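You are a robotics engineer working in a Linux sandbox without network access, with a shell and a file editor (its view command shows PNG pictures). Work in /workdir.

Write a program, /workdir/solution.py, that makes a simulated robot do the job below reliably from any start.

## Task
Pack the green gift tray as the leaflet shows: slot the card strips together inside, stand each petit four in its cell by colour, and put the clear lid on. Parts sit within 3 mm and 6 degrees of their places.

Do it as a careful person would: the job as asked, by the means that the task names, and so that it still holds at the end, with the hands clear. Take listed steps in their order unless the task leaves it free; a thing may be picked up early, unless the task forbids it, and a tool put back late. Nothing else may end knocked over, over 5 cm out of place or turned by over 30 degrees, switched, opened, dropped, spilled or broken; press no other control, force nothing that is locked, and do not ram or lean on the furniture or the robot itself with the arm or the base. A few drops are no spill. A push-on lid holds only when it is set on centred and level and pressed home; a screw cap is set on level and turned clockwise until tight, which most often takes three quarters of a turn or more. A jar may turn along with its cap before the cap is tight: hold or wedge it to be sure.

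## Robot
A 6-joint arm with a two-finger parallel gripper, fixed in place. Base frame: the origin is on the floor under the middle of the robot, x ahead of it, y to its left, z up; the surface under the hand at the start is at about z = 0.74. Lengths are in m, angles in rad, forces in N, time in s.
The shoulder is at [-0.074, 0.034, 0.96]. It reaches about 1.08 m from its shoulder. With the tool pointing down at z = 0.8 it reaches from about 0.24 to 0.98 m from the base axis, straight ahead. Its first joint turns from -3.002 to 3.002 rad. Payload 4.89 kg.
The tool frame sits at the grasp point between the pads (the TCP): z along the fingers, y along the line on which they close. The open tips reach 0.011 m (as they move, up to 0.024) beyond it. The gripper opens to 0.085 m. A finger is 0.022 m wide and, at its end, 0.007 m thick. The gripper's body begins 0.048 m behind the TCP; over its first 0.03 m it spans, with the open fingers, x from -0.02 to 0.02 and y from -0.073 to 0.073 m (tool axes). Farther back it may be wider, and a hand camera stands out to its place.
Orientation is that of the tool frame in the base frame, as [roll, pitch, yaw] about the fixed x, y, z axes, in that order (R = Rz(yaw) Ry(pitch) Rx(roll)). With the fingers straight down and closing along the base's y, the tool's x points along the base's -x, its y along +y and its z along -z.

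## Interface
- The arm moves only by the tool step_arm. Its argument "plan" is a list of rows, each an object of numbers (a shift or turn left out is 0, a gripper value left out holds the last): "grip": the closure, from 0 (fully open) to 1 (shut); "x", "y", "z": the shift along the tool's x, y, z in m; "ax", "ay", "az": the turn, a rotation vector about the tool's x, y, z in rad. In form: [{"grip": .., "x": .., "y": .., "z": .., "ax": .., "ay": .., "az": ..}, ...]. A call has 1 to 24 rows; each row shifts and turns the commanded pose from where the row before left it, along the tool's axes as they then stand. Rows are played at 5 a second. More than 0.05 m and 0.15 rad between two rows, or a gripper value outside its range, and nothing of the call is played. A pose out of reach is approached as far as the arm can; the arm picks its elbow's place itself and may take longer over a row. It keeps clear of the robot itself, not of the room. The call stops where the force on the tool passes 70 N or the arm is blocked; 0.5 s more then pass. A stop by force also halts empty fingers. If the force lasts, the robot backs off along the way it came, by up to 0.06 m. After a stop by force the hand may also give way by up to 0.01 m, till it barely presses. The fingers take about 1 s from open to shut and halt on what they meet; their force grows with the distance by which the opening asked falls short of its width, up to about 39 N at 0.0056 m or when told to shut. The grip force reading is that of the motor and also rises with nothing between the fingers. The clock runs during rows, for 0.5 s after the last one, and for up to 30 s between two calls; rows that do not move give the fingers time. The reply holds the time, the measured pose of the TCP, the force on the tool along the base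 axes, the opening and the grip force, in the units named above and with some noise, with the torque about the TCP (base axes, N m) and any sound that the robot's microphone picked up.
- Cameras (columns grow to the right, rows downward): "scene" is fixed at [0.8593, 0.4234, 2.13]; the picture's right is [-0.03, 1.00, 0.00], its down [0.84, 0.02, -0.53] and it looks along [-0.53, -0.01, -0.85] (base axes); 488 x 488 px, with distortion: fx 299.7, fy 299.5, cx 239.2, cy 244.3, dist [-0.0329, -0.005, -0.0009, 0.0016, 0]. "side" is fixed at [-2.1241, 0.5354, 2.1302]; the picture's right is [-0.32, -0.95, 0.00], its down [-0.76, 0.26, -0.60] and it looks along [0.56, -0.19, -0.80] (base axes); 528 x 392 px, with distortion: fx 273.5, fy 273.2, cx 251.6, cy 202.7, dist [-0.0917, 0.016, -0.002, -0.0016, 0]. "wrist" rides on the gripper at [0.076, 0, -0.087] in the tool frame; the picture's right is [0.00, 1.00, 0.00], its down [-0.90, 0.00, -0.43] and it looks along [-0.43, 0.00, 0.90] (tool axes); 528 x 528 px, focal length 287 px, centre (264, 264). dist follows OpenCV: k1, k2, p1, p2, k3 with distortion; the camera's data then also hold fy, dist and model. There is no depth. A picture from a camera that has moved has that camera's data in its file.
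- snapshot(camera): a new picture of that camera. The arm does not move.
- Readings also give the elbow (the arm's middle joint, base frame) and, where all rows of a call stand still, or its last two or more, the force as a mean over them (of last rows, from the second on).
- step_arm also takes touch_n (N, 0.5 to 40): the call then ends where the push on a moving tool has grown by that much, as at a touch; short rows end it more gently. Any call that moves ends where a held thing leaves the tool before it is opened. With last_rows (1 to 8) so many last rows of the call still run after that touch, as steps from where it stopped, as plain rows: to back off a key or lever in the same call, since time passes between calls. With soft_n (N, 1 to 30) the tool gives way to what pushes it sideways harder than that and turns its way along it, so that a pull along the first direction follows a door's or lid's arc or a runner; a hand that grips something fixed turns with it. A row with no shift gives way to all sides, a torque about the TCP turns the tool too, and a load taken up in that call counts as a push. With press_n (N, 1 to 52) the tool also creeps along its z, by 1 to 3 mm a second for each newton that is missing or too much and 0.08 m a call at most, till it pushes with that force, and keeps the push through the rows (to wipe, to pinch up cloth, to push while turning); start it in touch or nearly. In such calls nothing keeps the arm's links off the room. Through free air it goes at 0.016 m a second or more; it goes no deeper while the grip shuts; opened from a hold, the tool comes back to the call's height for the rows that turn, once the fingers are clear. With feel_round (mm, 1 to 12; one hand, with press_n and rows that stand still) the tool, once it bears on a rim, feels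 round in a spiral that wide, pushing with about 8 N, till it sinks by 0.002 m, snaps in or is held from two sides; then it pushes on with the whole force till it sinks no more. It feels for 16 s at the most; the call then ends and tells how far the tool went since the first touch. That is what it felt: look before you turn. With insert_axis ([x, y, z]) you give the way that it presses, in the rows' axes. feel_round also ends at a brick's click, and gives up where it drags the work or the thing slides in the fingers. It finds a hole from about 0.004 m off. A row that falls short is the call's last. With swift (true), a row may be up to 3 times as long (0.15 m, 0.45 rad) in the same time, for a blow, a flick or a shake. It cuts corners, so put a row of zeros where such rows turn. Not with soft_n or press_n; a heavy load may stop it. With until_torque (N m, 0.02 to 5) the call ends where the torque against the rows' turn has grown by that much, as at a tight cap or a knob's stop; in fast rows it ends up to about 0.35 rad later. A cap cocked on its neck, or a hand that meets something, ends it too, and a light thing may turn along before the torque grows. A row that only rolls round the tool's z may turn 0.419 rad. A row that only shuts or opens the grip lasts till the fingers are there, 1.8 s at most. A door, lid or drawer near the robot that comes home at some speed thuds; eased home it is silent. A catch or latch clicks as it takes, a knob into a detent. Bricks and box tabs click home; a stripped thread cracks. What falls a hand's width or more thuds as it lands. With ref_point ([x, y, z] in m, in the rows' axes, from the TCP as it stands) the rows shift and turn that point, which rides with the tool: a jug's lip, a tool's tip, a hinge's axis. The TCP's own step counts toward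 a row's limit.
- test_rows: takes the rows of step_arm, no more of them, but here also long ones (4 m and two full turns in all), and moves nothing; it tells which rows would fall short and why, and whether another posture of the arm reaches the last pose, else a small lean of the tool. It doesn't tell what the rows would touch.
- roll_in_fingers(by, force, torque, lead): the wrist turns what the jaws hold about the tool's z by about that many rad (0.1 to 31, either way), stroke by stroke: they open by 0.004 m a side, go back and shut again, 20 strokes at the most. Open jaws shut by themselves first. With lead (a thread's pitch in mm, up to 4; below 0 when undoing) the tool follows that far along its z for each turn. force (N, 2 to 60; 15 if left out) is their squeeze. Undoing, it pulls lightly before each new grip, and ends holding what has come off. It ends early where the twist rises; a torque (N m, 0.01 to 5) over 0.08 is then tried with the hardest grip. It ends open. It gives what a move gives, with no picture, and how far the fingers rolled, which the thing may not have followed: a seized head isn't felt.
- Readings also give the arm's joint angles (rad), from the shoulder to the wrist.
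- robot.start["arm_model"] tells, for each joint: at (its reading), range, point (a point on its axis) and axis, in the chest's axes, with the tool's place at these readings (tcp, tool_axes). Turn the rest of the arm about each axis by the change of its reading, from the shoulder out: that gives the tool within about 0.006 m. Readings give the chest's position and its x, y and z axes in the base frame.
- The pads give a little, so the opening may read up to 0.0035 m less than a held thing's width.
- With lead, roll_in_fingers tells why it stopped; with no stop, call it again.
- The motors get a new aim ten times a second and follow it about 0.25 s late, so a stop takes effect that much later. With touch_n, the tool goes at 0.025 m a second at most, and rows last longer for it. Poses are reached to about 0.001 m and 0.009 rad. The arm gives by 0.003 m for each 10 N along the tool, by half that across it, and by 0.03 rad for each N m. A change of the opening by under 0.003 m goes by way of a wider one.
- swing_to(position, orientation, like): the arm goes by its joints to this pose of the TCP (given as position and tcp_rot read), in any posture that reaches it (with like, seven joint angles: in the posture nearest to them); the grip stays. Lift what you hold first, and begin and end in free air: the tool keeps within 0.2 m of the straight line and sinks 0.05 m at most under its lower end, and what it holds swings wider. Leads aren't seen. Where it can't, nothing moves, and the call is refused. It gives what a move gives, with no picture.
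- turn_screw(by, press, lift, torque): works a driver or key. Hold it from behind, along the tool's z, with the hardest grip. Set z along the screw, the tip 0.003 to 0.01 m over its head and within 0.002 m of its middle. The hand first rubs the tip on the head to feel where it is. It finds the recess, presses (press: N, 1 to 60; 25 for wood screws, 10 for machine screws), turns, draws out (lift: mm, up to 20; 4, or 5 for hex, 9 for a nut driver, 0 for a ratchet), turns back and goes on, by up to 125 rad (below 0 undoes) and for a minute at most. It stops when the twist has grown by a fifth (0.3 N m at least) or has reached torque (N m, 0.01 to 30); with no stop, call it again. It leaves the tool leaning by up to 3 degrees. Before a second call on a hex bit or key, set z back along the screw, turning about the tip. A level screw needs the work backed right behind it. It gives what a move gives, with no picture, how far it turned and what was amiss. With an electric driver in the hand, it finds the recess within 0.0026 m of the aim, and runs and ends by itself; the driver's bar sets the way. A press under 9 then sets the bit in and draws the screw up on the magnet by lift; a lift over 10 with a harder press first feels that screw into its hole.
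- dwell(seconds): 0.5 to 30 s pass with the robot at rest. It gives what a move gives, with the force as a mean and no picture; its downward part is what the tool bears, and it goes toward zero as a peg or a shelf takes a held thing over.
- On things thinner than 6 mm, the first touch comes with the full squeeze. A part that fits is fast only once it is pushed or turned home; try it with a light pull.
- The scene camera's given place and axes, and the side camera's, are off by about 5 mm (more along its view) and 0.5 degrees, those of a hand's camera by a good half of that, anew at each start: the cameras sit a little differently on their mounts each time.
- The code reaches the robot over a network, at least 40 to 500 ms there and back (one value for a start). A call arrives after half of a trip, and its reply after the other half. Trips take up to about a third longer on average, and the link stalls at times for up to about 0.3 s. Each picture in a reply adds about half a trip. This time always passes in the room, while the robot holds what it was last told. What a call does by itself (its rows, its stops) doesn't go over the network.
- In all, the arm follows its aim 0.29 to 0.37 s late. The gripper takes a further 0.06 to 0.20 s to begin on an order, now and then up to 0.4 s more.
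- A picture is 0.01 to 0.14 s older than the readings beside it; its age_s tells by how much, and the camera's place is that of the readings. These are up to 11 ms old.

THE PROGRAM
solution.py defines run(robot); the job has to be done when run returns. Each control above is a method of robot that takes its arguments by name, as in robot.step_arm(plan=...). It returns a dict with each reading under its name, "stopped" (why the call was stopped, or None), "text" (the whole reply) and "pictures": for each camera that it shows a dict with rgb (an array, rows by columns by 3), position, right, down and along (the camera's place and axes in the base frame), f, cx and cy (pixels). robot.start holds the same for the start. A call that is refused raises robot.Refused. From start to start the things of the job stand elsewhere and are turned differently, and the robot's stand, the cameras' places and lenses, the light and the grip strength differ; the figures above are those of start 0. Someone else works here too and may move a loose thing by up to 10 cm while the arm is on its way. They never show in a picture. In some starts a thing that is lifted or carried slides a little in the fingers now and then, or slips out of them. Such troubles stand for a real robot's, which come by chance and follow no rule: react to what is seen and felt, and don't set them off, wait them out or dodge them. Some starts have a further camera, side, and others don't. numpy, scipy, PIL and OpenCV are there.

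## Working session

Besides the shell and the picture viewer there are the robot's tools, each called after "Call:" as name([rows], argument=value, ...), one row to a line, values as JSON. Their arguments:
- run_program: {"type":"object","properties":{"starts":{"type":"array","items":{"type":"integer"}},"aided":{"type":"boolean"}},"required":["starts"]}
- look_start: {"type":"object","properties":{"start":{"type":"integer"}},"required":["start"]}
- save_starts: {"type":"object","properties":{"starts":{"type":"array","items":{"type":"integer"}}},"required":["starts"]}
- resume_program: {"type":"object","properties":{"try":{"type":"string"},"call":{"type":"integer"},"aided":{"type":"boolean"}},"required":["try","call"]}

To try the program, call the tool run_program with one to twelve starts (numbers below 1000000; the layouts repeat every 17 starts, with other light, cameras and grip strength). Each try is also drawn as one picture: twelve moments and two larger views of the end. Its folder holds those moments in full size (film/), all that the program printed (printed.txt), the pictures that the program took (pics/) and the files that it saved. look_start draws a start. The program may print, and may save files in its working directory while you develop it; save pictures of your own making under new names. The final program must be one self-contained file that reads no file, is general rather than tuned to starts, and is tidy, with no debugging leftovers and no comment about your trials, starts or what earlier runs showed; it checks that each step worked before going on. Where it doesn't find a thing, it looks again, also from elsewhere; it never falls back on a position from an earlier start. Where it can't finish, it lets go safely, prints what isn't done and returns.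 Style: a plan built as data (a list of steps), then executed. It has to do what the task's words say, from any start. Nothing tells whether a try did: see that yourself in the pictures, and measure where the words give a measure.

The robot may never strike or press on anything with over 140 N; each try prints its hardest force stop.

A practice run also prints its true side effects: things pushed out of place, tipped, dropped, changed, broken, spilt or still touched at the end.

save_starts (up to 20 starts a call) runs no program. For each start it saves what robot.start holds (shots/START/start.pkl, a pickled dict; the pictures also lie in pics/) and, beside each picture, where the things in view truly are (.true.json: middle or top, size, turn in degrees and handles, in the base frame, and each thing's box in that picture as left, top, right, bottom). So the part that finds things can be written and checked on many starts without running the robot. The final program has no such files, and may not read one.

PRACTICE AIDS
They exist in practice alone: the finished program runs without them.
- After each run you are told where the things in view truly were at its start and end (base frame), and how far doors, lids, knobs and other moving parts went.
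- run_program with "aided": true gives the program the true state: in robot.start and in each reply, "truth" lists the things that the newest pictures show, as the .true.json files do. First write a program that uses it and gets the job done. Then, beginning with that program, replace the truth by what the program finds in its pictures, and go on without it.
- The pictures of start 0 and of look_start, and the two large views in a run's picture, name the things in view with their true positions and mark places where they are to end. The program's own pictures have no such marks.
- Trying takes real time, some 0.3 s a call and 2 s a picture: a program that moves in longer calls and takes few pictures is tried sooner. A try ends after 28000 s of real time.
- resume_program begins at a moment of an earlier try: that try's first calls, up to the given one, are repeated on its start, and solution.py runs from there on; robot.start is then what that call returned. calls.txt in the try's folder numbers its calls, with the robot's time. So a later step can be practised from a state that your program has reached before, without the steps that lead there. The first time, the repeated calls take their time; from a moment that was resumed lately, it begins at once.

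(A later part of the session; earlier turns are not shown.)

```bash
cd /workdir && ls && wc -l src/*.py && cat build.sh && cat src/a_core.py
```

```text
build.sh
dev
dev_mont.py
ed.py
lg.py
pics
pv.py
rs.py
runs
shots
sl.sh
solution.py
src
start0
v
  401 src/a_core.py
  122 src/b_fallen.py
  206 src/b_find.py
  235 src/c_arm.py
  724 src/d_job.py
   55 src/z_dev.py
 1743 total
#!/bin/bash
# dev build by default (extra files are appended); "final" strips the logging
cd /workdir
if [ "$1" = final ]; then cat src/[a-y]_*.py | grep -v '#DBG' | sed 's/  #FINAL//' > solution.py; else cat src/*.py "$@" | grep -v '#FINAL' > solution.py; fi
python3 -m py_compile solution.py && wc -l solution.py; rm -rf __pycache__
"""Pack the gift tray as the leaflet shows: card strips, petits fours by colour, lid.

A "place" is an array [x, y, z, yaw, pitch, roll]. A "pose" is the place of the TCP, with x the way
the camera looks and z toward the wrist. Lengths are in m, angles in rad.
"""
from collections import namedtuple
from functools import cached_property, lru_cache
from itertools import chain, product

import cv2
import numpy as np
from scipy.ndimage import gaussian_filter1d, map_coordinates
from scipy.spatial.transform import Rotation

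TABLE = 0.74
TABLE_MIDDLE = np.array([0.35, 0.35])
QUARTER = np.pi / 2
UP = np.array([0.0, 0.0, 1.0])
FIXED = 1e-6                          # the spread of a value that a fit must leave alone

# The hand: the tool's axes in a pose's axes; the camera's place and its right, down and along
# axes (columns) in the tool's.
TOOL_AXES = np.diag([-1.0, 1.0, -1.0])
CAMERA_AT = np.array([0.0763, 0.0, -0.0866])
CAMERA_AXES = np.array([[0.0, -0.9025, -0.4307], [1.0, 0.0, 0.0], [0.0, -0.4307, 0.9025]])
FULL_OPENING = 0.085
TRAVEL_HEIGHT = 0.85

# The arm: the shoulder's distance from the first joint's axis and its height, how far the wrist
# may be from it, and how far the wrist is behind the TCP.
SHOULDER = (0.095, 0.96)
WRIST_REACH = 0.805
WRIST_BACK = 0.242

# The tray: half its inner length and width, and the outline of a wall's cross-section
# as (distance from the inner face, height over the table).
TRAY_HALF = np.array([0.144, 0.048])
WALL = np.array([[0.0, 4.3], [0.0, 23.8], [1.0, 23.8], [2.9, 21.0], [2.9, 4.3]]) / 1000
FLOOR = 0.004
CELL = 0.048

# A strip's place is the middle of its upper edge.
STRIP_LENGTH = {"long": 0.287, "short": 0.095}
STRIP_HEIGHT = 0.026
STRIP_THICKNESS = 0.002
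RACK_HALF = np.array([0.156, 0.086])
RACK_HEIGHT = 0.014
GROOVES = {"long": [(0.0, -0.063)], "short": list(product((-0.07, 0.07), (-0.019, 0.021, 0.061)))}
RACKED_HEIGHT = 0.032                 # a racked strip's upper edge over the table

# A petit four's place is the middle of the ring piped on its top.
CAKE_COLOURS = ("brown", "pink", "green")
CAKE_WIDTH = 0.032
CAKE_HEIGHT = 0.031
RING_RADIUS = 0.00945

# The lid's place is the middle of the ribbon across its top.
LID_HALF = np.array([0.151, 0.055])
LID_HEIGHT = 0.0434
RIBBON_HALF = (0.009, 0.0533)
BOW_HALF = (0.042, 0.012)
KNOT_WIDTH, KNOT_HEIGHT = 0.022, 0.019

# The leaflet: the strips' places in the tray, and each cell's colour by its middle.
GRID_TOP = FLOOR + STRIP_HEIGHT
STRIPS = [("long", 0.0)] + [("short", k * CELL) for k in range(-2, 3)]
ROWS = {0.02425: ("green", "pink", "brown", "green", "pink", "brown"),
        -0.02425: ("brown", "pink", "green", "brown", "pink", "green")}
CELLS = {((k - 2.5) * CELL, y): colour for y, row in ROWS.items() for k, colour in enumerate(row)}


# An upright, rounded box; its place is on its top.
Block = namedtuple("Block", "place half radius")


class Trouble(Exception):
    """A step did not work out."""


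# ---------------------------------------------------------------- geometry

def heading(vector):
    return np.arctan2(vector[1], vector[0])


def nearest_turn(angle, to, period=np.pi):
    """The angle that equals `angle` up to whole periods and is closest to `to`."""
    return to + (angle - to + period / 2) % period - period / 2


def apart(a, b):
    return float(np.hypot(a[0] - b[0], a[1] - b[1]))


def place_at(position, height, yaw=0.0, pitch=0.0, ahead=0.0):
    """A place at a height over a position, or `ahead` of it along the yaw."""
    return np.array([position[0] + ahead * np.cos(yaw), position[1] + ahead * np.sin(yaw),
                     height, yaw, pitch, 0.0])


def place_of(position, axes):
    return np.r_[position, Rotation.from_matrix(axes).as_euler("ZYX")]


def raised(place, by):
    return place + np.array([0, 0, by, 0, 0, 0])


def axes_of(place):
    return Rotation.from_euler("ZYX", np.asarray(place)[..., 3:]).as_matrix()


def to_base(place, points):
    return np.asarray(points, float) @ axes_of(place).T + place[:3]


def to_local(place, points):
    return (np.asarray(points, float) - place[:3]) @ axes_of(place)


def within(place, *local):
    """The place that has these first coordinates, and zeros for the rest, in the axes of `place`."""
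    local = np.r_[local, np.zeros(6 - len(local))]
    return place_of(to_base(place, local[:3]), axes_of(place) @ axes_of(local))


def relative(place, other):
    """The other place in the axes of `place`."""
    return place_of(to_local(place, other[:3]), axes_of(place).T @ axes_of(other))


def tip_reach(opening):
    """How far the fingertips stand beyond the TCP."""
    return 0.024 - 0.013 * (opening / FULL_OPENING) ** 2.7


# ---------------------------------------------------------------- pictures

@lru_cache(maxsize=None)
def clear_of_hand(opening_mm, size, focal):
    """1 for the pixels that the gripper does not cover at this opening."""
    half, tip = opening_mm / 2000, tip_reach(opening_mm / 1000)
    pad = [(x, y, z) for x in (-0.012, 0.012) for y, z in (
        (half - 0.0005, tip + 0.001), (half + 0.0085, tip + 0.001),
        (half + 0.016, tip - 0.02), (half - 0.0005, tip - 0.04))]
    link = [(x, y, z) for x in (-0.021, 0.021) for y, z in (
        (half + 0.002, tip - 0.04), (half + 0.03, tip - 0.038),
        (half + 0.002, -0.06), (0.075, -0.06))]
    clear = np.ones((size, size), np.uint8)
    clear[int(0.89 * size):] = 0
    for part in (pad, link):
        for side in (-1, 1):
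            q = (np.array(part) * [1, side, 1] - CAMERA_AT) @ CAMERA_AXES
            outline = size / 2 + focal * q[:, :2] / q[:, 2:]
            cv2.fillConvexPoly(clear, cv2.convexHull(outline.astype(np.int32)), 0)
    clear[:3] = clear[:, :3] = clear[:, -3:] = 0
    return clear.astype(np.float32)


def sample(image, pixels):
    return map_coordinates(image, [pixels[..., 1], pixels[..., 0]], order=1, mode="nearest")


class View:
    """One picture of the wrist camera, with the camera's and the tool's pose."""

    def __init__(self, picture, opening, offset, mount, table=None):
        self.rgb, self.table = picture["rgb"].astype(np.float32), table
        self.focal = picture["f"]
        self.middle = np.array([picture["cx"], picture["cy"]]) - 0.5
        self.given_axes = Rotation.from_matrix(
            np.stack([picture["right"], picture["down"], picture["along"]], 1)).as_matrix()
        self.given_at = np.array(picture["position"]) - offset
        tool = self.given_axes @ CAMERA_AXES.T
        self.pose = place_of(self.given_at - tool @ CAMERA_AT, tool @ TOOL_AXES)
        self.clear = clear_of_hand(round(opening * 1000), len(self.rgb), self.focal)
        self.set_mount(mount)

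    def set_mount(self, mount):
        """Correct the camera's pose by its shift and turn on the mount."""
        self.at = self.given_at + self.given_axes @ mount[:3]
        self.axes = self.given_axes @ Rotation.from_rotvec(mount[3:]).as_matrix()

    def project(self, points):
        q = (points - self.at) @ self.axes
        return self.middle + self.focal * q[..., :2] / np.maximum(q[..., 2:], 1e-3)

    def sees(self, pixels):
        return sample(self.clear, pixels) > 0.99

    def from_above(self, image, place, half, step):
        """`image` on the xy plane of `place` (columns along its x), and where it is seen."""
        x, y = (np.arange(-n, n + 1) * step for n in np.round(np.divide(half, step)).astype(int))
        grid = np.stack([*np.meshgrid(x, y), np.zeros((len(y), len(x)))], -1)
        pixels = self.project(to_base(place, grid)).astype(np.float32)
        seen = cv2.remap(self.clear, pixels, None, cv2.INTER_LINEAR) > 0.99
        return cv2.remap(image, pixels, None, cv2.INTER_LINEAR), seen

    @cached_property
    def tint(self):
        """Log ratios red/green and blue/green, and the green level."""
        r, g, b = np.moveaxis(cv2.GaussianBlur(self.rgb, (0, 0), 0.8) + 2, -1, 0)
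        return np.log(r / g), np.log(b / g), g

    @cached_property
    def on_table(self):
        """1 for the pixels that show the table's working area or what lies on it."""
        rows, columns = np.indices(self.clear.shape)
        rays = np.dstack([columns - self.middle[0], rows - self.middle[1], 0 * rows + self.focal]) @ self.axes.T
        spots = self.at + rays * (TABLE - self.at[2]) / np.minimum(rays[..., 2:], -1)
        x, y, _ = np.moveaxis(to_local(self.table.place, spots), -1, 0)
        return self.clear * box(x, y, *self.table.half)

    @cached_property
    def against_table(self):
        """The tint relative to the grey table top."""
        r, b, g = self.tint
        grey = (np.abs(r) < 0.16) & (np.abs(b) < 0.16) & (g > 55) & (self.on_table > 0)
        if grey.mean() < 0.01:
            return r, b, g / 120
        return r - np.median(r[grey]), b - np.median(b[grey]), g / np.median(g[grey])

    def mask(self, colour):
        if colour in SHADES:
            return SHADES[colour](*self.against_table).astype(np.float32)
        return COLOURS[colour](*self.tint).astype(np.float32)


COLOURS = {
    "gold": lambda r, b, g: (b < -0.25) & (r > 0) & (r < -0.6 * b) & (g > 25),
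    "vivid": lambda r, b, g: (np.hypot(r, b) > 0.27) & (r > -0.28) & (r < 0.75) & ~(COLOURS["wood"](r, b, g) & (g > 70)),
    "wall": lambda r, b, g: (r < -0.28) & (b < -0.2),
    "wood": lambda r, b, g: (b < -0.24) & (r > -0.43 * b) & (r < -0.95 * b) & (g > 40),
    "red": lambda r, b, g: (r > 0.75) & (b < 0.4),
    "pink": lambda r, b, g: (r > 0.22) & (b > -0.03) & (g > 30),
    "green": lambda r, b, g: (r < -0.03) & (r > -0.42) & (b < -0.3) & (b < 1.5 * r) & (g > 45),
}
SHADES = {
    "card": lambda r, b, g: (r - b > 0.09) & (r - b < 0.5) & (r > 0.02) & (r < 0.22) & (b < 0) & (g > 0.6),
    "brown": lambda r, b, g: (r > 0.15) & (r < 0.8) & (b > -0.75 * r) & (b < 0.1) & (g < 0.7),
}


def edge_search(image, pixels, normals, reach):
    """Distance along each normal to the steepest rise within `reach` pixels, and its slope."""
    along = np.arange(-reach - 2, reach + 2.01, 0.5)
    across = normals[:, ::-1] * [-1, 1]
    probe = (pixels[:, None, None] + normals[:, None, None] * along[:, None, None]
             + across[:, None, None] * np.arange(-2, 3)[:, None])
    slope = 2 * gaussian_filter1d(sample(image, probe).mean(2), 1.2, axis=1, order=1)
    rows, k = np.arange(len(pixels)), np.argmax(slope[:, 4:-4], 1) + 4
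    before, peak, after = slope[rows, k - 1], slope[rows, k], slope[rows, k + 1]
    shift = 0.5 * (before - after) / np.minimum(before - 2 * peak + after, -1e-9)
    return along[k] + 0.5 * np.clip(shift, -1, 1), peak * (peak >= np.maximum(before, after))


class Edges:
    """Those points of a model's outline at `place` that are found as edges in a picture."""

    def __init__(self, view, image, place, points, tangents, rising, reach):
        pixels, ahead, bright = (view.project(to_base(place, points + 1e-3 * way))
                                 for way in (0, tangents, rising))
        normals = (ahead - pixels)[:, ::-1] * [-1, 1]
        normals /= np.linalg.norm(normals, axis=1, keepdims=True)
        normals *= np.sign(((bright - pixels) * normals).sum(1, keepdims=True))
        shift, slope = edge_search(image, pixels, normals, reach)
        found = pixels + normals * shift[:, None]
        seen = view.sees(pixels) & view.sees(found + 3 * normals) & view.sees(found - 3 * normals)
        good = seen & (slope > 3)
        self.seen = seen.sum()
        self.points, self.found, self.normals = points[good], found[good], normals[good]

    def misfit(self, view, place):
        """Pixels between the found edges and those of the model at `place`."""
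        return ((view.project(to_base(place, self.points)) - self.found) * self.normals).sum(1)


def solve(errors, state, scale, expected, spread):
    """Least squares that discounts errors above `scale`, with a prior on the state."""
    prior = 1 / np.asarray(spread, float) ** 2
    for round_ in range(7):
        now = errors(state)
        slopes = np.stack([errors(state + 1e-6 * e) - now for e in np.eye(len(state))], 1) / 1e-6
        weighted = slopes.T / (1 + (now / (scale * max(4 - round_, 1))) ** 2)
        state = state - np.linalg.solve(weighted @ slopes + np.diag(prior),
                                        weighted @ now + prior * (state - expected))
    return state


def fit_outline(views, match, place, spread, reaches):
    """Move a place till its outline lies on the edges that match(view, place, reach) finds.

    Gives the place, the outline's points that then agree, and their share of those in view.
    """
    def errors(q):
        return np.concatenate([edges.misfit(view, q) for view, edges in zip(views, matches)])

    expected = place
    for reach in reaches:
        matches = [match(view, place, reach) for view in views]
        place = solve(errors, place, max(reach / 5, 0.6), expected, spread)
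    agreeing = np.concatenate([edges.points for edges in matches])[np.abs(errors(place)) < 1.1]
    return place, agreeing, len(agreeing) / max(sum(edges.seen for edges in matches), 1)


def mosaic(views, layer, place, half, step):
    """The mean of layer(view) over the views, seen from above; 0 where no view shows it."""
    total = count = 0
    for view in views:
        image, seen = view.from_above(layer(view), place, half, step)
        total, count = total + image * seen, count + seen
    return (total / np.maximum(count, 1)).astype(np.float32)


def best_match(layers, shapes, size, centre, step, yaws):
    """The place at which shapes(x, y), one weight map for each layer, score highest."""
    n = int(size / step)
    x, y = np.meshgrid(*[np.arange(-n, n + 1) * step] * 2)
    best = (-np.inf, None)
    for yaw in yaws:
        c, s = np.cos(yaw), np.sin(yaw)
        score = sum(cv2.filter2D(layer, -1, weights.astype(np.float32), borderType=cv2.BORDER_CONSTANT)
                    for layer, weights in zip(layers, shapes(c * x + s * y, c * y - s * x)))
        _, top, _, cell = cv2.minMaxLoc(score)
        if top > best[0]:
            shift = (np.array(cell) - np.array(score.shape[::-1]) // 2) * step
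            best = (top, place_at(centre[:2] + shift, centre[2], yaw))
    return best


def box(x, y, half_x, half_y):
    return (np.abs(x) <= half_x) & (np.abs(y) <= half_y)


def share(region):
    return region / region.sum()


# ---------------------------------------------------------------- the tray

def tray_shapes(x, y):
    inside, wall, around = (box(x, y, *TRAY_HALF + grow) for grow in (-0.002, 0.008, 0.035))
    beyond = share(around & ~box(x, y, *TRAY_HALF + 0.015))
    return share(inside) - beyond, share(wall & ~box(x, y, *TRAY_HALF - 0.006)) - beyond


def find_tray(views, centre, half):
    """The tray's rough place from its gold floor or vivid contents within green walls, or None."""
    plane, step = place_at(centre, TABLE + 0.015), 0.004
    layers = [mosaic(views, lambda v: v.mask(colour), plane, (half, half), step)
              for colour in ("vivid", "wall")]
    score, tray = best_match(layers, tray_shapes, 0.2, plane, step, np.radians(np.arange(0, 180, 3)))
    return place_at(tray, TABLE, nearest_turn(tray[3], heading(tray) - QUARTER)) if score > 0.62 else None


def wall_outline(eye, half, section, spots, ways):
    """Points on the outlines of four walls as an eye sees them, their tangents and bright sides."""
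    outline = []
    for axis in (0, 1):
        normal, tangent = np.eye(3)[axis], np.eye(3)[1 - axis]
        for side in (-1, 1):
            bearing = (section[:, 0] + half[axis] - side * eye[axis]) / (eye[2] - section[:, 1])
            for outward in ways:
                corner = section[np.argmax(outward * bearing)]
                start = normal * side * (half[axis] + corner[0]) + corner[1] * UP
                outline += [(start + spot * tangent, tangent, normal * side * outward) for spot in spots[axis]]
    return np.moveaxis(outline, 1, 0)


def match_tray(view, tray, reach):
    spots = np.r_[-36:-13:2, 14:37:2] / 1000, np.linspace(-0.13, 0.13, 40)
    outline = wall_outline(to_local(tray, view.at), TRAY_HALF, WALL, spots, (1, -1))
    return Edges(view, view.rgb[..., 0] - 0.55 * view.rgb[..., 1], tray, *outline, reach)


def fit_tray(view, tray):
    """The tray's exact place from one view and a rough place, or None."""
    tray, points, agreed = fit_outline([view], match_tray, tray, [0.02, 0.02, FIXED, 0.2, FIXED, FIXED],
                                       (10, 6, 3, 2))
    at_ends = np.abs(points[:, 0]) > 0.14
    log('fit_tray', round(agreed, 2), at_ends.sum(), (~at_ends).sum())  #DBG
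    good = agreed > 0.35 and min(at_ends.sum(), (~at_ends).sum()) >= 14
    return place_at(tray, TABLE, tray[3]) if good else None


def fit_mount(views, tray):
    """The camera's error on its mount and the tray's place from views all round, and the worst misfit."""
    def errors(q):
        for view in views:
            view.set_mount(q[:6])
        return [edges.misfit(view, q[6:12]) + q[12] for view, edges in zip(views, matches)]

    state = expected = np.r_[np.zeros(6), tray, 0.0]
    for reach, height_spread in ((9, 1e-5), (6, 1e-5), (4, 1e-4), (3, 3e-4), (2, 3e-4)):
        for view in views:
            view.set_mount(state[:6])
        matches = [match_tray(view, state[6:12], reach) for view in views]
        state = solve(lambda q: np.concatenate(errors(q)), state, reach / 5, expected,
                      [0.002] * 3 + [0.004] * 3 + [1, 1, height_spread, 1, FIXED, FIXED, 0.1])
    worst = max(np.percentile(np.abs(e), 60) if len(e) > 40 else np.inf for e in errors(state))
    return state[:6], place_at(state[6:8], TABLE, state[9]), worst
```

```bash
cd /workdir && cat src/c_arm.py
```

```text
# ---------------------------------------------------------------- the arm

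class Arm:
    """Moves the tool by absolute poses, grips, and looks through the wrist camera."""

    def __init__(self, robot):
        self.robot, self.reading = robot, robot.start
        self.pivot = np.array(robot.start["arm_model"]["point"][0][:2])
        self.aim = self.pose
        self.offset = robot.start["pictures"]["wrist"]["position"] - to_base(self.aim, TOOL_AXES @ CAMERA_AT)
        self.mount = np.zeros(6)

    @property
    def pose(self):
        axes = Rotation.from_euler("xyz", self.reading["tcp_rot"]).as_matrix() @ TOOL_AXES
        pose = place_of(self.reading["position"], axes)
        pose[3] = nearest_turn(pose[3], self.polar(pose)[1], 2 * np.pi)
        return pose

    @property
    def opening(self):
        return self.reading["gripper_width"]

    def polar(self, point):
        """Distance and bearing from the first joint's axis."""
        return apart(point, self.pivot), heading(np.subtract(point[:2], self.pivot))

    def in_range(self, pose):
        """The pose with its yaw within the last joint's range."""
        bearing = self.polar(pose)[1]
        turn = np.clip(nearest_turn(pose[3] - bearing, 0, 2 * np.pi), -2.95, 2.95)
        return np.r_[pose[:3], bearing + turn, pose[4:]]

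    def leaning_out(self, pose, about=0.0):
        """The pose, its fingers tipped outward round a point so far beyond the TCP if the reach needs it."""
        bearing = self.polar(pose)[1]
        for lean in np.arange(0, 0.9, 0.02):
            turn = Rotation.from_rotvec(lean * np.array([np.sin(bearing), -np.cos(bearing), 0]))
            axes = turn.as_matrix() @ axes_of(pose)
            leaning = place_of(to_base(pose, -about * UP) + about * axes[:, 2], axes)
            wrist = to_base(place_at(leaning, max(leaning[2], TRAVEL_HEIGHT)), axes[:, 2] * WRIST_BACK)
            if apart((self.polar(wrist)[0], wrist[2]), SHOULDER) < WRIST_REACH:
                break
        return self.in_range(leaning)

    def way(self, start, end, stride):
        """Poses from one to another, swinging round the first joint's axis."""
        start, end = (np.r_[self.polar(pose), pose[2:]] for pose in (start, end))
        change = end - start
        length = np.linalg.norm(change[:3] * [1, max(start[0], end[0]), 1])
        count = int(np.ceil(max(length / stride, np.abs(change[3:]).sum() / min(10 * stride, 0.13), 1)))
        return [np.r_[self.pivot + p[0] * np.array([np.cos(p[1]), np.sin(p[1])]), p[2:]]
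                for p in np.linspace(start, end, count + 1)[1:]]

    def follow(self, poses, **options):
        """Play rows through the poses; tells whether a touch that was asked for ended them."""
        for first in range(0, len(poses), 24):
            rows = []
            for pose in poses[first:first + 24]:
                axes = axes_of(self.aim) @ TOOL_AXES
                turn = Rotation.from_matrix(axes.T @ axes_of(pose) @ TOOL_AXES).as_rotvec()
                change = np.r_[(pose[:3] - self.aim[:3]) @ axes, turn]
                rows.append(dict(zip(("x", "y", "z", "ax", "ay", "az"), change.tolist())))
                self.aim = pose
            self.reading = self.robot.step_arm(plan=rows, **options)
            stop = self.reading["stopped"]
            if stop and "as was asked" in stop:
                return True
            if stop or "out of reach" in self.reading["text"]:
                self.aim = self.pose
                raise Trouble(stop or "a pose is out of reach")
        return False

    def move(self, goal, stride=0.04, by_way_of=()):
        """Go through free air to a pose."""
        goal = self.leaning_out(goal)
        corners, poses = [self.aim, *by_way_of, goal], []
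        for start, end in zip(corners, corners[1:]):
            if np.abs(end - start).max() > 0.0002:
                poses += self.way(start, end, stride) + [end]
        self.follow(poses + [goal])
        if (np.abs(self.pose - goal) > np.repeat((0.007, 0.03), 3)).any():
            self.aim = self.pose
            self.follow(self.way(self.aim, goal, stride) + [goal])

    def travel(self, goal, stride=0.04):
        """Like move, but up first, then across above everything on the table, then down."""
        goal = self.leaning_out(goal)
        far = apart(self.aim, goal) > 0.012 or np.abs(self.aim - goal)[3:].max() > 0.12
        corners = [raised(pose, max(TRAVEL_HEIGHT - pose[2], 0)) for pose in (self.aim, goal)]
        self.move(goal, stride, corners if far else ())

    def rise(self, height, stride=0.02):
        if self.aim[2] < height:
            self.move(raised(self.aim, height - self.aim[2]), stride)

    def feel(self, poses, force, stride=0.002):
        """Go slowly through the poses till the push grows by `force`; tells how far from the last that was.

        Slow moves are the exact ones, so what is left over after one goes toward correcting the aim.
        """
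        poses = [self.in_range(pose) for pose in poses]
        for goal in poses:
            change, weights = goal - self.aim, np.repeat((1, 0.04), 3)
            if self.follow(self.way(self.aim, goal, stride), touch_n=force):
                self.aim = goal + change * ((self.pose - goal) * weights @ change) / (change * weights @ change)
                return max(np.linalg.norm((self.aim - poses[-1])[:3]), 0.0001)
        log('  feel', mm(self.pose - self.aim))  #DBG
        self.aim = self.aim + 0.35 * (self.pose - self.aim)
        return 0.0

    def grip(self, opening):
        closure = float(np.clip(1 - opening / FULL_OPENING, 0, 1))
        self.reading = self.robot.step_arm(plan=[{"grip": closure}, {"z": 0.0}, {"z": 0.0}])

    def look(self, table):
        picture = self.robot.snapshot(camera="wrist")["pictures"]["wrist"]
        return View(picture, self.opening, self.offset, self.mount, table)


# ---------------------------------------------------------------- choosing a grip

# A grip that "lands" goes on till the fingertips touch what the thing lies on.
Grip = namedtuple("Grip", "pose opening width merit lands by_way_of", defaults=(0.0, False, ()))


def grip_at(tips, left, up, opening, width, merit=0.0, lands=False):
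    """The grip with the fingertips' middle at a point, closing along `left`, the wrist toward `up`."""
    up = up - left * (up @ left)
    up = up / np.linalg.norm(up)
    pose = place_of(tips + up * tip_reach(width), np.stack([np.cross(left, up), left, up], 1))
    return Grip(pose, opening, width, merit, lands)


@lru_cache(maxsize=None)
def hand_points(opening):
    """Points on the fingers, the gripper's body and the camera, in a pose's axes."""
    tip, half = -tip_reach(0), opening / 2
    levels = [(tip + z, 0.011, half, half + thick) for z, thick in
              ((0, 0.0075), (0.005, 0.008), (0.01, 0.009), (0.015, 0.012), (0.02, 0.016), (0.03, 0.022))]
    levels += [(0.015, 0.021, half, half + 0.03), (0.048, 0.021, 0, 0.073), (0.08, 0.045, 0, 0.073)]
    points = [(x, side * y, z) for z, wide, inner, outer in levels for side in (-1, 1)
              for x in np.linspace(-wide, wide, 7) for y in np.linspace(inner, outer, 3)]
    return np.array(points + [(x, y, 0.075) for x in (-0.1, -0.06) for y in (-0.025, 0.025)])


def room(grip, blocks):
    """The least distance between the open hand at a grip and the blocks."""
    spare = 0.003 * grip.lands
    lift = spare + tip_reach(0) - tip_reach(grip.width)
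    points = to_base(grip.pose, hand_points(grip.opening + 2 * spare) + lift * UP)
    least = np.inf
    for block in blocks:
        local = to_local(block.place, points)
        out = np.abs(local[:, :2]) - block.half
        aside = np.hypot(*np.maximum(out, 0).T) + np.minimum(out.max(1), 0) - block.radius
        least = min(least, np.maximum(aside, local[:, 2]).min())
    return least


def best_grip(grips, blocks):
    """The grip with the most merit and room, or None where the hand fits nowhere."""
    rated = [(room(grip, blocks), grip) for grip in grips if axes_of(grip.pose)[2, 2] > 0.55]
    rated = [(4 * min(space, 0.003) + grip.merit, grip) for space, grip in rated if space > 0.0004]
    return max(rated, key=lambda pair: pair[0], default=(0, None))[1]


def squared(inside):
    """A thing's place in a pose's axes, once the shutting fingers have centred it and turned it square."""
    axes = axes_of(inside)
    side = axes[:, np.argmax(np.abs(axes[1]))]
    angle = np.arccos(min(abs(side[1]), 1))
    turn = Rotation.from_rotvec(np.cross(side * np.sign(side[1]), [0, 1, 0]) / np.sinc(angle / np.pi))
    return place_of(inside[:3] * [1, abs(inside[1]) > 0.011, 1], turn.as_matrix() @ axes)


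def along_strip(kind):
    last = STRIP_LENGTH[kind] / 2 - 0.0115
    return np.linspace(-last, last, 5 if kind == "short" else 17)


def face_grips(kind, strip, edge, bearing):
    """Pinches of a fallen strip's faces from its upper (1) or lower (-1) edge."""
    along, _, up = (axes_of(strip) * edge).T
    for way, slack in product((along, -along), (0.2, 0.4, 0.6)):
        frame = place_of(np.zeros(3), np.stack([way, np.cross(up, way), up], 1))
        frame[5] -= np.clip(frame[5], -slack, slack)
        for x, depth in product(along_strip(kind), (0.006, 0.009, 0.013)):
            tips = strip[:3] + x * along + (STRIP_HEIGHT / 2 - depth) * up
            merit = depth - 0.02 * abs(x) - 0.01 * slack + 0.001 * np.cos(frame[3] - bearing)
            yield grip_at(tips, *axes_of(frame).T[1:], 0.014, STRIP_THICKNESS, merit)


def face_up(strip):
    """A lying strip's place with z out of its upper face and y toward its upper edge."""
    _, normal, left = axes_of(strip).T
    up = normal * np.sign(normal[2])
    flat = place_of(strip[:3], np.stack([np.cross(left, up), left, up], 1))
    flat[5] *= abs(flat[5]) > 0.25
    return flat


def edge_grips(kind, flat):
    """Grips across a lying strip's height, the hand tipped a little so that the pads' corners get down to it."""
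    along, left, up = axes_of(flat).T
    for x, gap in product(along_strip(kind), (0.002, 0.0035, 0.005)):
        yield grip_at(flat[:3] + (x + 0.011) * along + 0.0003 * up, left, up - 0.12 * along,
                      STRIP_HEIGHT + 2 * gap, STRIP_HEIGHT, 2 * gap - 0.03 * abs(x), lands=True)


def cake_grips(middle, axis, bearing):
    """Grips from above on a petit four whose axis has any direction."""
    steep, ahead = abs(axis[2]), heading(axis)
    across = [(bearing + turn, -0.002 * abs(turn)) for turn in np.radians(np.arange(-90, 91, 10))]
    high = middle + np.sign(axis[2]) * axis * CAKE_HEIGHT / 2
    top = np.r_[middle[:2] + (high - middle)[:2] * steep, high[2]]
    sides = [(top, np.array([-np.sin(yaw), np.cos(yaw), 0]), merit)
             for yaw, merit in (across if steep > 0.95 else [(ahead, 0.0)])]
    if steep < 0.5:
        sides.append((middle + UP * CAKE_WIDTH / 2, axis, -0.008))
    best = 0.008 if axis[2] > 0.95 else 0.014       # a shallow hold lets an upright one down deep into its cell
    return [grip_at(point - depth * UP, left, UP, CAKE_WIDTH + 2 * gap, CAKE_WIDTH, merit + gap - 2 * abs(depth - best))
            for point, left, merit in sides for depth in (0.006, 0.008, 0.011, 0.014) for gap in (0.003, 0.006)
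            if point[2] - depth > TABLE + 0.0115]


def cell_grip(tray, middle):
    """A grip on a petit four in a cell: one finger first nudges it toward the wall, to get down beside it."""
    x, y, _ = to_local(tray, middle[:3])
    over, down = GRID_TOP + 0.001, FLOOR + (0.023 if axes_of(middle)[2, 2] > 0.95 else 0.0212)
    path = [(min(abs(y) + 0.0025, 0.0315), over), (0.0355, over), (0.0315, over), (0.0315, down)]
    poses = [within(tray, x, np.sign(y) * out, height + tip_reach(0.042)) for out, height in path]
    return Grip(poses[-1], 0.042, CAKE_WIDTH, by_way_of=poses[:-1])
```

```bash
cd /workdir && sed -n 1,420p src/d_job.py
```

```text
# ---------------------------------------------------------------- the job

# Views of the tray for checking the camera: (ahead of its middle, height, quarter turns, pitch).
CALIBRATION_VIEWS = [(0.09, 0.82, -1, 0), (0, 0.91, -1, 0), (0, 1.05, 0, 0), (-0.1, 0.87, 0, -0.35),
                     (0.02, 0.88, 0, 0.35), (0, 0.91, 1, 0), (0.09, 0.82, 1, 0)]
STRIP_GRIP = {"long": (-0.045, 0, 0.0085), "short": (0.027, 0, 0.0085)}     # the TCP from a strip's place
# A strip is barely shorter than the tray is wide, so one lower corner goes in first and meets its wall:
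# (that corner's distance ahead of its place, its height over the floor, how far it dips under the other).
STRIP_PATH = [(-0.003, 0.036, 0.009), (-0.003, 0.0153, 0.009), (0.001, 0.0153, 0.009),
              (0.002, 0.0153, 0), (0.0015, -0.003, 0)]
# The lid goes on in the same way, one long rim first.
LID_PATH = [(0.0025, 0.04, 0.012), (0.0025, 0.0145, 0.012), (-0.001, 0.0145, 0.012),
            (-0.001, 0.0145, 0), (-0.001, -0.006, 0)]
SPARE_SPOT = (0.0, -0.135)            # bare table beside the rack, in the rack's axes
DRAGS = [(0, 0.028), (0, -0.028), (0, 0.015), (0, -0.015), (0.06, 0), (-0.06, 0)]    # in a lying strip's axes
BENCH_SPOTS = [(-0.05, -0.01), (0.03, -0.01), (0.11, -0.01)]                # on the empty rack


def strip_block(kind, strip):
    return Block(strip, (STRIP_LENGTH[kind] / 2, 0), STRIP_THICKNESS / 2)


def cake_block(cake):
    return Block(raised(cake, 0.002), (0, 0), CAKE_WIDTH / 2 + 0.0005)


class Workplace:
    """What is known of the table, how to look at it, and how to take hold of things."""

    def __init__(self, robot):
        self.arm = Arm(robot)
        self.table = self.tray = self.rack = self.lid = None
        self.racked = []              # (kind, place) of the strips that stand in the rack
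        self.slotted = {}             # (kind, x) of the strips in the tray: how far each is twisted
        self.loose = []               # (colour, place) of the upright petits fours outside the tray
        self.cells = {}               # as read_cells gives them
        self.held = None              # the kind of thing in the hand, and the pose in that thing's axes
        self.lost = None              # the kind of thing that went astray, and about where

    # ------------------------------------------------------------ what stands where

    def slot(self, kind, x):
        return within(self.tray, x, 0, GRID_TOP, 0 if kind == "long" else QUARTER)

    def standing_strips(self):
        slotted = [(kind, within(self.slot(kind, x), 0, 0, 0, twist)) for (kind, x), twist in self.slotted.items()]
        return [strip_block(*strip) for strip in self.racked + slotted]

    def standing_cakes(self):
        packed = [(found[0], within(self.tray, *cell + found[1], FLOOR + CAKE_HEIGHT))
                  for cell, found in self.cells.items() if found]
        return self.loose + packed

    def blocks(self, but=None):
        """Everything that the hand must keep clear of, but a petit four at a given place."""
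        walls = [Block(within(self.tray, *side * way * (TRAY_HALF + 0.0015), WALL[:, 1].max()), TRAY_HALF * way[::-1], 0.0015)
                 for way in np.eye(2) for side in (-1, 1)]
        cakes = [cake_block(cake) for _, cake in self.standing_cakes() if but is None or apart(cake, but) > 0.015]
        return walls + cakes + self.standing_strips() + [
            Block(place_at(TABLE_MIDDLE, TABLE), (2, 2), 0), Block(raised(self.tray, FLOOR), TRAY_HALF + 0.009, 0),
            Block(raised(self.rack, RACK_HEIGHT), RACK_HALF, 0), Block(self.lid, LID_HALF, 0),
            Block(raised(self.lid, KNOT_HEIGHT), BOW_HALF, 0)]

    def on_rack(self, place):
        return box(*to_local(self.rack, place[:3])[:2], *RACK_HALF)

    def cell_of(self, place):
        x, y, _ = to_local(self.tray, place[:3])
        return next((cell for cell in CELLS if box(x - cell[0], y - cell[1], CELL / 2 + 0.001, CELL / 2 + 0.001)), None)

    # ------------------------------------------------------------ looking

    def look_from(self, pose, stride=0.04):
        self.arm.travel(pose, stride)
        return self.arm.look(self.table)

    def look_down(self, position, height):
        return self.look_from(place_at(position, height, self.arm.polar(position)[1]))

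    def survey(self, lean=-0.1):
        """Look over the table from high up, for the rough places of everything."""
        arm, views = self.arm, []
        arm.rise(1.0, 0.04)
        if not self.held:
            arm.grip(FULL_OPENING)
        for bearing in np.radians([85, 47, 12]):
            arm.travel(place_at(arm.pivot, 1.18, bearing, lean, ahead=0.5))
            views.append(arm.look(self.table))
        for name, find in (("tray", find_tray), ("rack", find_rack), ("lid", find_lid)):
            before = getattr(self, name)
            place = before if self.held and self.held[0] == name else find(views, TABLE_MIDDLE, 0.7)
            if place is None:
                if lean < -0.2:
                    raise Trouble(f"the {name} is nowhere to be seen")
                return self.survey(lean - 0.12)
            if name == "tray" and before is not None:
                place[3] = nearest_turn(place[3], before[3])
            setattr(self, name, place)
        self.table, self.loose = self.table or find_table(views, self.rack), []
        for view in views:
            self.note_cakes(view, TABLE_MIDDLE, 0.7, forget=0)
        log('survey', mm(self.tray), mm(self.rack), mm(self.lid), [(c, mm(p[:2])) for c, p in self.loose])  #DBG
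        return views

    def note_cakes(self, view, centre, half, forget=0.03):
        """Take note of the upright petits fours round a position, and forget any that are gone from it."""
        self.loose = [(colour, cake) for colour, cake in self.loose if apart(cake, centre) > forget]
        found = find_cakes(view, place_at(centre, TABLE + 0.002 + CAKE_HEIGHT), (half, half))
        found = [cake for cake in found if not self.on_rack(cake[1]) and self.cell_of(cake[1]) is None]
        if not self.racked and apart(centre, self.rack) < half + 0.15:
            found += find_cakes(view, raised(self.rack, RACK_HEIGHT + CAKE_HEIGHT), RACK_HALF)
        for colour, cake in found:
            self.loose = [other for other in self.loose if apart(other[1], cake) > 0.028] + [(colour, cake)]

    def look_at_tray(self, pose_for, stride=0.04):
        """A view from the pose that pose_for() gives for the tray's place, once that place is confirmed."""
        for attempt in range(4):
            view = self.look_from(pose_for(), stride)
            tray = fit_tray(view, self.tray)
            log('tray', None if tray is None else mm((tray - self.tray)[[0, 1, 3]]))  #DBG
            if tray is not None and apart(tray, self.tray) < 0.006 and abs(tray[3] - self.tray[3]) < 0.05:
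                self.tray = tray
                return view
            if tray is None:
                view = self.look_from(place_at(self.tray, 1.0 + 0.03 * attempt, self.tray[3] + QUARTER), stride)
                rough = find_tray([view], self.tray, 0.35)
                if rough is None:
                    self.survey()
                    continue
                rough[3] = nearest_turn(rough[3], self.tray[3])
                tray = fit_tray(view, rough)
                tray = rough if tray is None else tray
            self.tray = tray
        raise Trouble("the tray is not clearly seen")

    def inspect(self):
        """Look at what is in the tray."""
        view = self.look_at_tray(lambda: place_at(self.tray, 0.93, self.tray[3] + QUARTER))
        for kind, x in self.slotted:
            self.note_strip(view, kind, x)
        self.cells = read_cells(view, self.tray)
        log('inspect', mm(list(self.slotted.values())), {(round(c[0] / CELL + 2.5), int(c[1] > 0)): f and (f[0][0], mm(f[1])) for c, f in self.cells.items()})  #DBG
        return view

    def note_strip(self, view, kind, x):
        seen = fit_line(view, self.slot(kind, x), STRIP_LENGTH[kind] / 2, 0.014)
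        log('  line', kind, None if seen is None else mm(relative(self.slot(kind, x), seen)[[1, 3]])) if (kind, x) not in self.slotted else 0  #DBG
        if seen is not None and apart(seen, self.slot(kind, x)) < 0.003:
            self.slotted[kind, x] = relative(self.slot(kind, x), seen)[3]

    def look_at_rack(self):
        for _ in range(2):
            view = self.look_from(place_at(self.rack, 1.05, self.rack[3], ahead=0.02))
            rough = find_rack([view], self.rack, 0.35)
            rack = None if rough is None else fit_rack(view, rough)
            if rack is not None:
                self.rack, self.racked = rack, find_strips(view, rack)
                log('rack', mm(rack[[0, 1, 3]]), ''.join(k[0] for k, _ in self.racked))  #DBG
                return
            self.survey()
        raise Trouble("the rack is not clearly seen")

    def known_things(self, kind):
        return self.standing_strips() if kind in STRIP_LENGTH else [cake_block(c) for _, c in self.standing_cakes()]

    def best_fit(self, kinds, view_sets, centre, reach, ruled_out=()):
        fits = [(kind, *fit_fallen(views, kind, self.known_things(kind) + list(ruled_out), centre, reach))
                for views in view_sets for kind in kinds]
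        kind, place, score = max(fits, key=lambda fit: fit[2])
        log('fit', len(view_sets[0]), kind, mm(place[:3]), np.degrees(place[3:]).round().tolist(), 'up', axes_of(place)[:, 2].round(2).tolist(), score)  #DBG
        return (kind, place) if score > (0.025 if kind in STRIP_LENGTH else 0.05) else None

    def look_round(self, spot, height):
        bearing = self.arm.polar(spot)[1]
        return [self.look_from(place_at(spot, height, bearing + turn, ahead=-0.02)) for turn in (2.1, 0, -2.1)]

    def sightings(self, kinds, near):
        """Spots where a fallen thing may be: those seen round a given one, then those seen anywhere."""
        ruled_out = []
        for look, centre, reach, count in ((lambda: [self.look_round(near, 0.95)], near, 0.17, 2),
                                           (lambda: [[view] for view in self.survey()], TABLE_MIDDLE, 0.65, 5)):
            view_sets = look()
            for _ in range(count):
                found = self.best_fit(kinds, view_sets, centre, reach, ruled_out)
                if found is None:
                    break
                yield found[1]
                ruled_out.append(Block(place_at(found[1], found[1][2] + 0.013), (0, 0), 0.04))

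    def find_fallen(self, kinds, near, is_there=False):
        """The kind and exact place of a fallen thing, confirmed from three sides."""
        self.arm.grip(FULL_OPENING)
        height, reach = (0.93, 0.12) if "long" in kinds else (0.85, 0.04)
        for spot in chain([near] * is_there, self.sightings(kinds, near)):
            for _ in range(2):
                found = self.best_fit(kinds, [self.look_round(spot, height)], spot, reach)
                if found is None:
                    break
                if apart(found[1], spot) < 0.7 * reach:
                    return found
                spot = found[1]
        raise Trouble("what has fallen is nowhere to be seen")

    # ------------------------------------------------------------ taking and letting go

    def take(self, kind, thing, grip):
        """Come down along the fingers onto a thing, grip it, check the grip and lift."""
        arm, beyond = self.arm, 0.003 * grip.lands
        way = [*grip.by_way_of, within(grip.pose, 0, 0, -beyond)]
        arm.grip(grip.opening)
        arm.travel(within(way[0], 0, 0, 0.028))
        left = arm.feel(way, 2.5, 0.002 if grip.lands or grip.by_way_of else 0.004)
        log('take', kind, mm(grip.pose), grip.opening, 'left', mm(left))  #DBG
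        if left > 0.002 + 2 * beyond:
            raise Trouble("the fingers met something on the way down")
        if grip.lands:
            arm.move(raised(arm.aim, -0.001))
        self.shut(kind, thing, grip)
        arm.move(raised(arm.aim, 0.02), 0.005)

    def shut(self, kind, thing, grip):
        arm = self.arm
        arm.grip(0)
        if not max(grip.width - 0.006, 0.001) < arm.opening < grip.width + 0.006:
            arm.grip(grip.opening)
            raise Trouble(f"the fingers did not get the {kind} one")
        self.held = kind, relative(squared(relative(arm.pose, thing)), np.zeros(6))

    def holding_at(self, place):
        """The pose that brings the held thing to a place."""
        return within(place, *self.held[1])

    def held_place(self, pose):
        return within(pose, *relative(self.held[1], np.zeros(6)))

    def check_hold(self):
        if self.arm.opening < 0.001:
            raise Trouble("the held thing has slipped out")

    def set_down(self, pose, leeway=0.008):
        """Carry the held thing to a pose and lower it till it stands."""
        self.arm.travel(raised(pose, 0.02), 0.03)
        left = self.arm.feel([raised(pose, -leeway)], 2)
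        log('set_down', mm(left - leeway))  #DBG
        self.check_hold()

    def let_go(self, margin=0.01):
        self.check_hold()
        self.arm.grip(self.arm.opening + margin)
        self.held = None
        self.arm.move(raised(self.arm.aim, 0.04), 0.01)


class Job(Workplace):
    """The steps that pack the tray, each with its test, and the ways to put right what went wrong."""

    calibrated = closed = False
    lid_home = None

    # ------------------------------------------------------------ getting ready

    def is_calibrated(self):
        return self.calibrated

    def calibrate(self):
        """Find everything, then how the camera sits on its mount from views all round the tray."""
        self.survey()
        self.look_at_tray(lambda: place_at(self.tray, 1.05, self.tray[3] + QUARTER))
        views = [self.look_from(place_at(self.tray, height, self.tray[3] + QUARTER * (1 + turn), pitch, ahead))
                 for ahead, height, turn, pitch in CALIBRATION_VIEWS]
        mount, tray, worst = fit_mount(views, self.tray)
        log('mount', mm(mount), mm(tray), worst)  #DBG
        if worst > 0.8:
            raise Trouble("the views of the tray do not agree")
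        self.arm.mount, self.tray, self.calibrated = mount, tray, True

    def tidy(self):
        """After a trouble: free the hand, and see to whatever has gone astray."""
        arm = self.arm
        if self.held and arm.opening < 0.001:
            self.lost, self.held = (self.held[0], self.held_place(arm.aim)), None
        arm.rise(TRAVEL_HEIGHT)
        if self.held:
            kind = self.held[0]
            (self.put_lid_back if kind == "lid" else self.lay_strip_aside if kind in STRIP_LENGTH else self.bench_cake)()
        if self.lost and self.lost[0] not in STRIP_LENGTH:
            (kind, near), self.lost = self.lost, None
            self.retrieve_lid(near) if kind == "lid" else self.retrieve_cake(kind, near)

    # ------------------------------------------------------------ the strips

    def is_slotted(self, kind, x):
        return abs(self.slotted.get((kind, x), np.inf)) < 0.06

    def slot_strip(self, kind, x):
        if (kind, x) in self.slotted:
            return self.straighten(kind, x)
        self.take_strip(kind)
        short_of = self.lower_strip(kind, x)
        for _ in range(2):
            if short_of > 0.008:
                self.regrip_strip()
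                short_of = self.lower_strip(kind, x)
        if short_of > 0.008:
            raise Trouble("the strip does not go in")
        self.let_go()
        self.lost = kind, self.slot(kind, x)
        if abs(short_of) > 0.002:
            self.press_home(kind, x)
        self.note_strip(self.inspect(), kind, x)
        if (kind, x) not in self.slotted:
            raise Trouble("the strip is not seen in its place")
        self.lost = None

    def strip_grip(self, kind, strip):
        return Grip(within(strip, *STRIP_GRIP[kind]), 0.014, STRIP_THICKNESS)

    def take_strip(self, kind):
        """Take a strip that has gone astray, else the nearest one in the rack."""
        self.look_at_rack()
        strips = [place for other, place in self.racked if other == kind]
        wanted = sum(other == kind and (other, x) not in self.slotted for other, x in STRIPS)
        if len(strips) < wanted and self.pick_up_strip(kind, self.lost[1] if self.lost else self.rack):
            return
        if not strips:
            raise Trouble("there is no room to grip the fallen strip")
        strip = min(strips, key=lambda place: self.arm.polar(place)[0])
        view = self.look_from(raised(self.strip_grip(kind, strip).pose, 0.08))
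        piece = STRIP_GRIP[kind][0] - STRIP_GRIP["short"][0]
        seen = fit_line(view, within(strip, piece), STRIP_LENGTH["short"] / 2, 0.01)
        seen = None if seen is None else fit_end(view, within(seen, -piece), kind)
        if seen is None:
            raise Trouble("the strip is not where it was")
        self.take(kind, seen, self.strip_grip(kind, seen))
        self.racked = [other for other in self.racked if other[1] is not strip]

    def lower_strip(self, kind, x):
        """Lower the held strip into its place, one end first; tells how far short of the floor it stopped."""
        arm = self.arm
        view = self.look_at_tray(lambda: raised(self.holding_at(self.slot(kind, x)), 0.075), 0.03)
        self.check_hold()
        seen = fit_end(view, self.held_place(view.pose), kind)
        if seen is None:
            return np.inf
        self.held = kind, relative(seen, view.pose)
        end = STRIP_LENGTH[kind] / 2
        corners = [within(self.slot(kind, x), end + ahead, 0, height - STRIP_HEIGHT, 0, dip / (2 * end))
                   for ahead, height, dip in STRIP_PATH]
        poses = [self.holding_at(within(corner, -end, 0, STRIP_HEIGHT)) for corner in corners]
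        arm.move(poses[0], 0.02)
        short_of = arm.feel(poses[1:], 5) + STRIP_PATH[-1][1]
        log('short_of', mm(short_of))  #DBG
        return short_of

    def press_home(self, kind, x):
        """Push a strip down with the shut fingers, and feel that it is down."""
        self.arm.grip(0)
        pose = raised(self.slot(kind, x), tip_reach(0))
        self.arm.move(raised(pose, 0.016), 0.01)
        high = self.arm.feel([raised(pose, -0.004)], 5) - 0.004
        log('press_home', mm(high))  #DBG
        if abs(high) > 0.0025:
            raise Trouble("the strip does not go home")

    def straighten(self, kind, x):
        """Turn a twisted strip square by shutting the fingers on its end, just over the wall."""
        end = STRIP_LENGTH[kind] / 2
        opening = 2 * abs(self.slotted[kind, x]) * end + 0.01
        pose = within(self.slot(kind, x), -end - 0.004, 0, tip_reach(0) - 0.004)
        self.arm.grip(opening)
        self.arm.travel(raised(pose, 0.02))
        if not self.arm.feel([pose], 2):
            self.arm.grip(0)
            self.arm.grip(0.008)
        self.inspect()

    def regrip_strip(self):
        """Stand the held strip on the table, loosen the fingers, and grip it anew in the usual way."""
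        arm, kind = self.arm, self.held[0]
        self.set_down(self.holding_at(within(self.rack, *SPARE_SPOT, STRIP_HEIGHT)), 0.012)
        strip = self.held_place(arm.aim)
        strip = place_at(strip, TABLE + STRIP_HEIGHT, strip[3])
        arm.grip(0.007)
        self.held, self.lost = None, (kind, strip)
        grip = self.strip_grip(kind, strip)
        arm.move(grip.pose, 0.006)
        self.shut(kind, strip, grip)

    def lay_strip_aside(self):
        """Lay the held strip flat on the table beside the rack."""
        kind, spot = self.held[0], within(self.rack, *SPARE_SPOT)
        pose = self.held[1]
        self.set_down(within(spot, pose[0], 0, tip_reach(0) + 0.012, 0, 0, -0.3), 0.012)
        self.let_go(0.04)
        self.lost = kind, spot

    def pick_up_strip(self, kind, strip):
        """Get a fallen strip into the hand by its upper edge; tells whether there was room for that."""
        for round_ in range(6):
            self.lost = kind, strip
            _, strip = self.find_fallen([kind], strip, is_there=round_ > 0)
            blocks, bearing, upright = self.blocks(), self.arm.polar(strip)[1], axes_of(strip)[2, 2] > 0
            pinch = best_grip(face_grips(kind, strip, 1 if upright else -1, bearing), blocks)
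            across = best_grip(edge_grips(kind, face_up(strip)), blocks)
            if pinch and (upright or not across):
                turn = nearest_turn(0, relative(strip, pinch.pose)[3])
                self.take(kind, within(strip, 0, 0, STRIP_HEIGHT / 2, turn), pinch)
                if upright:
                    self.regrip_strip()
                    return True
                self.lay_strip_aside()
                strip = self.lost[1]
            elif across:
                self.take(kind, face_up(strip), across)
                strip = self.lean_strip_on_rack()
            else:
                strip = self.drag_strip(kind, face_up(strip), blocks)
                if strip is None:
```

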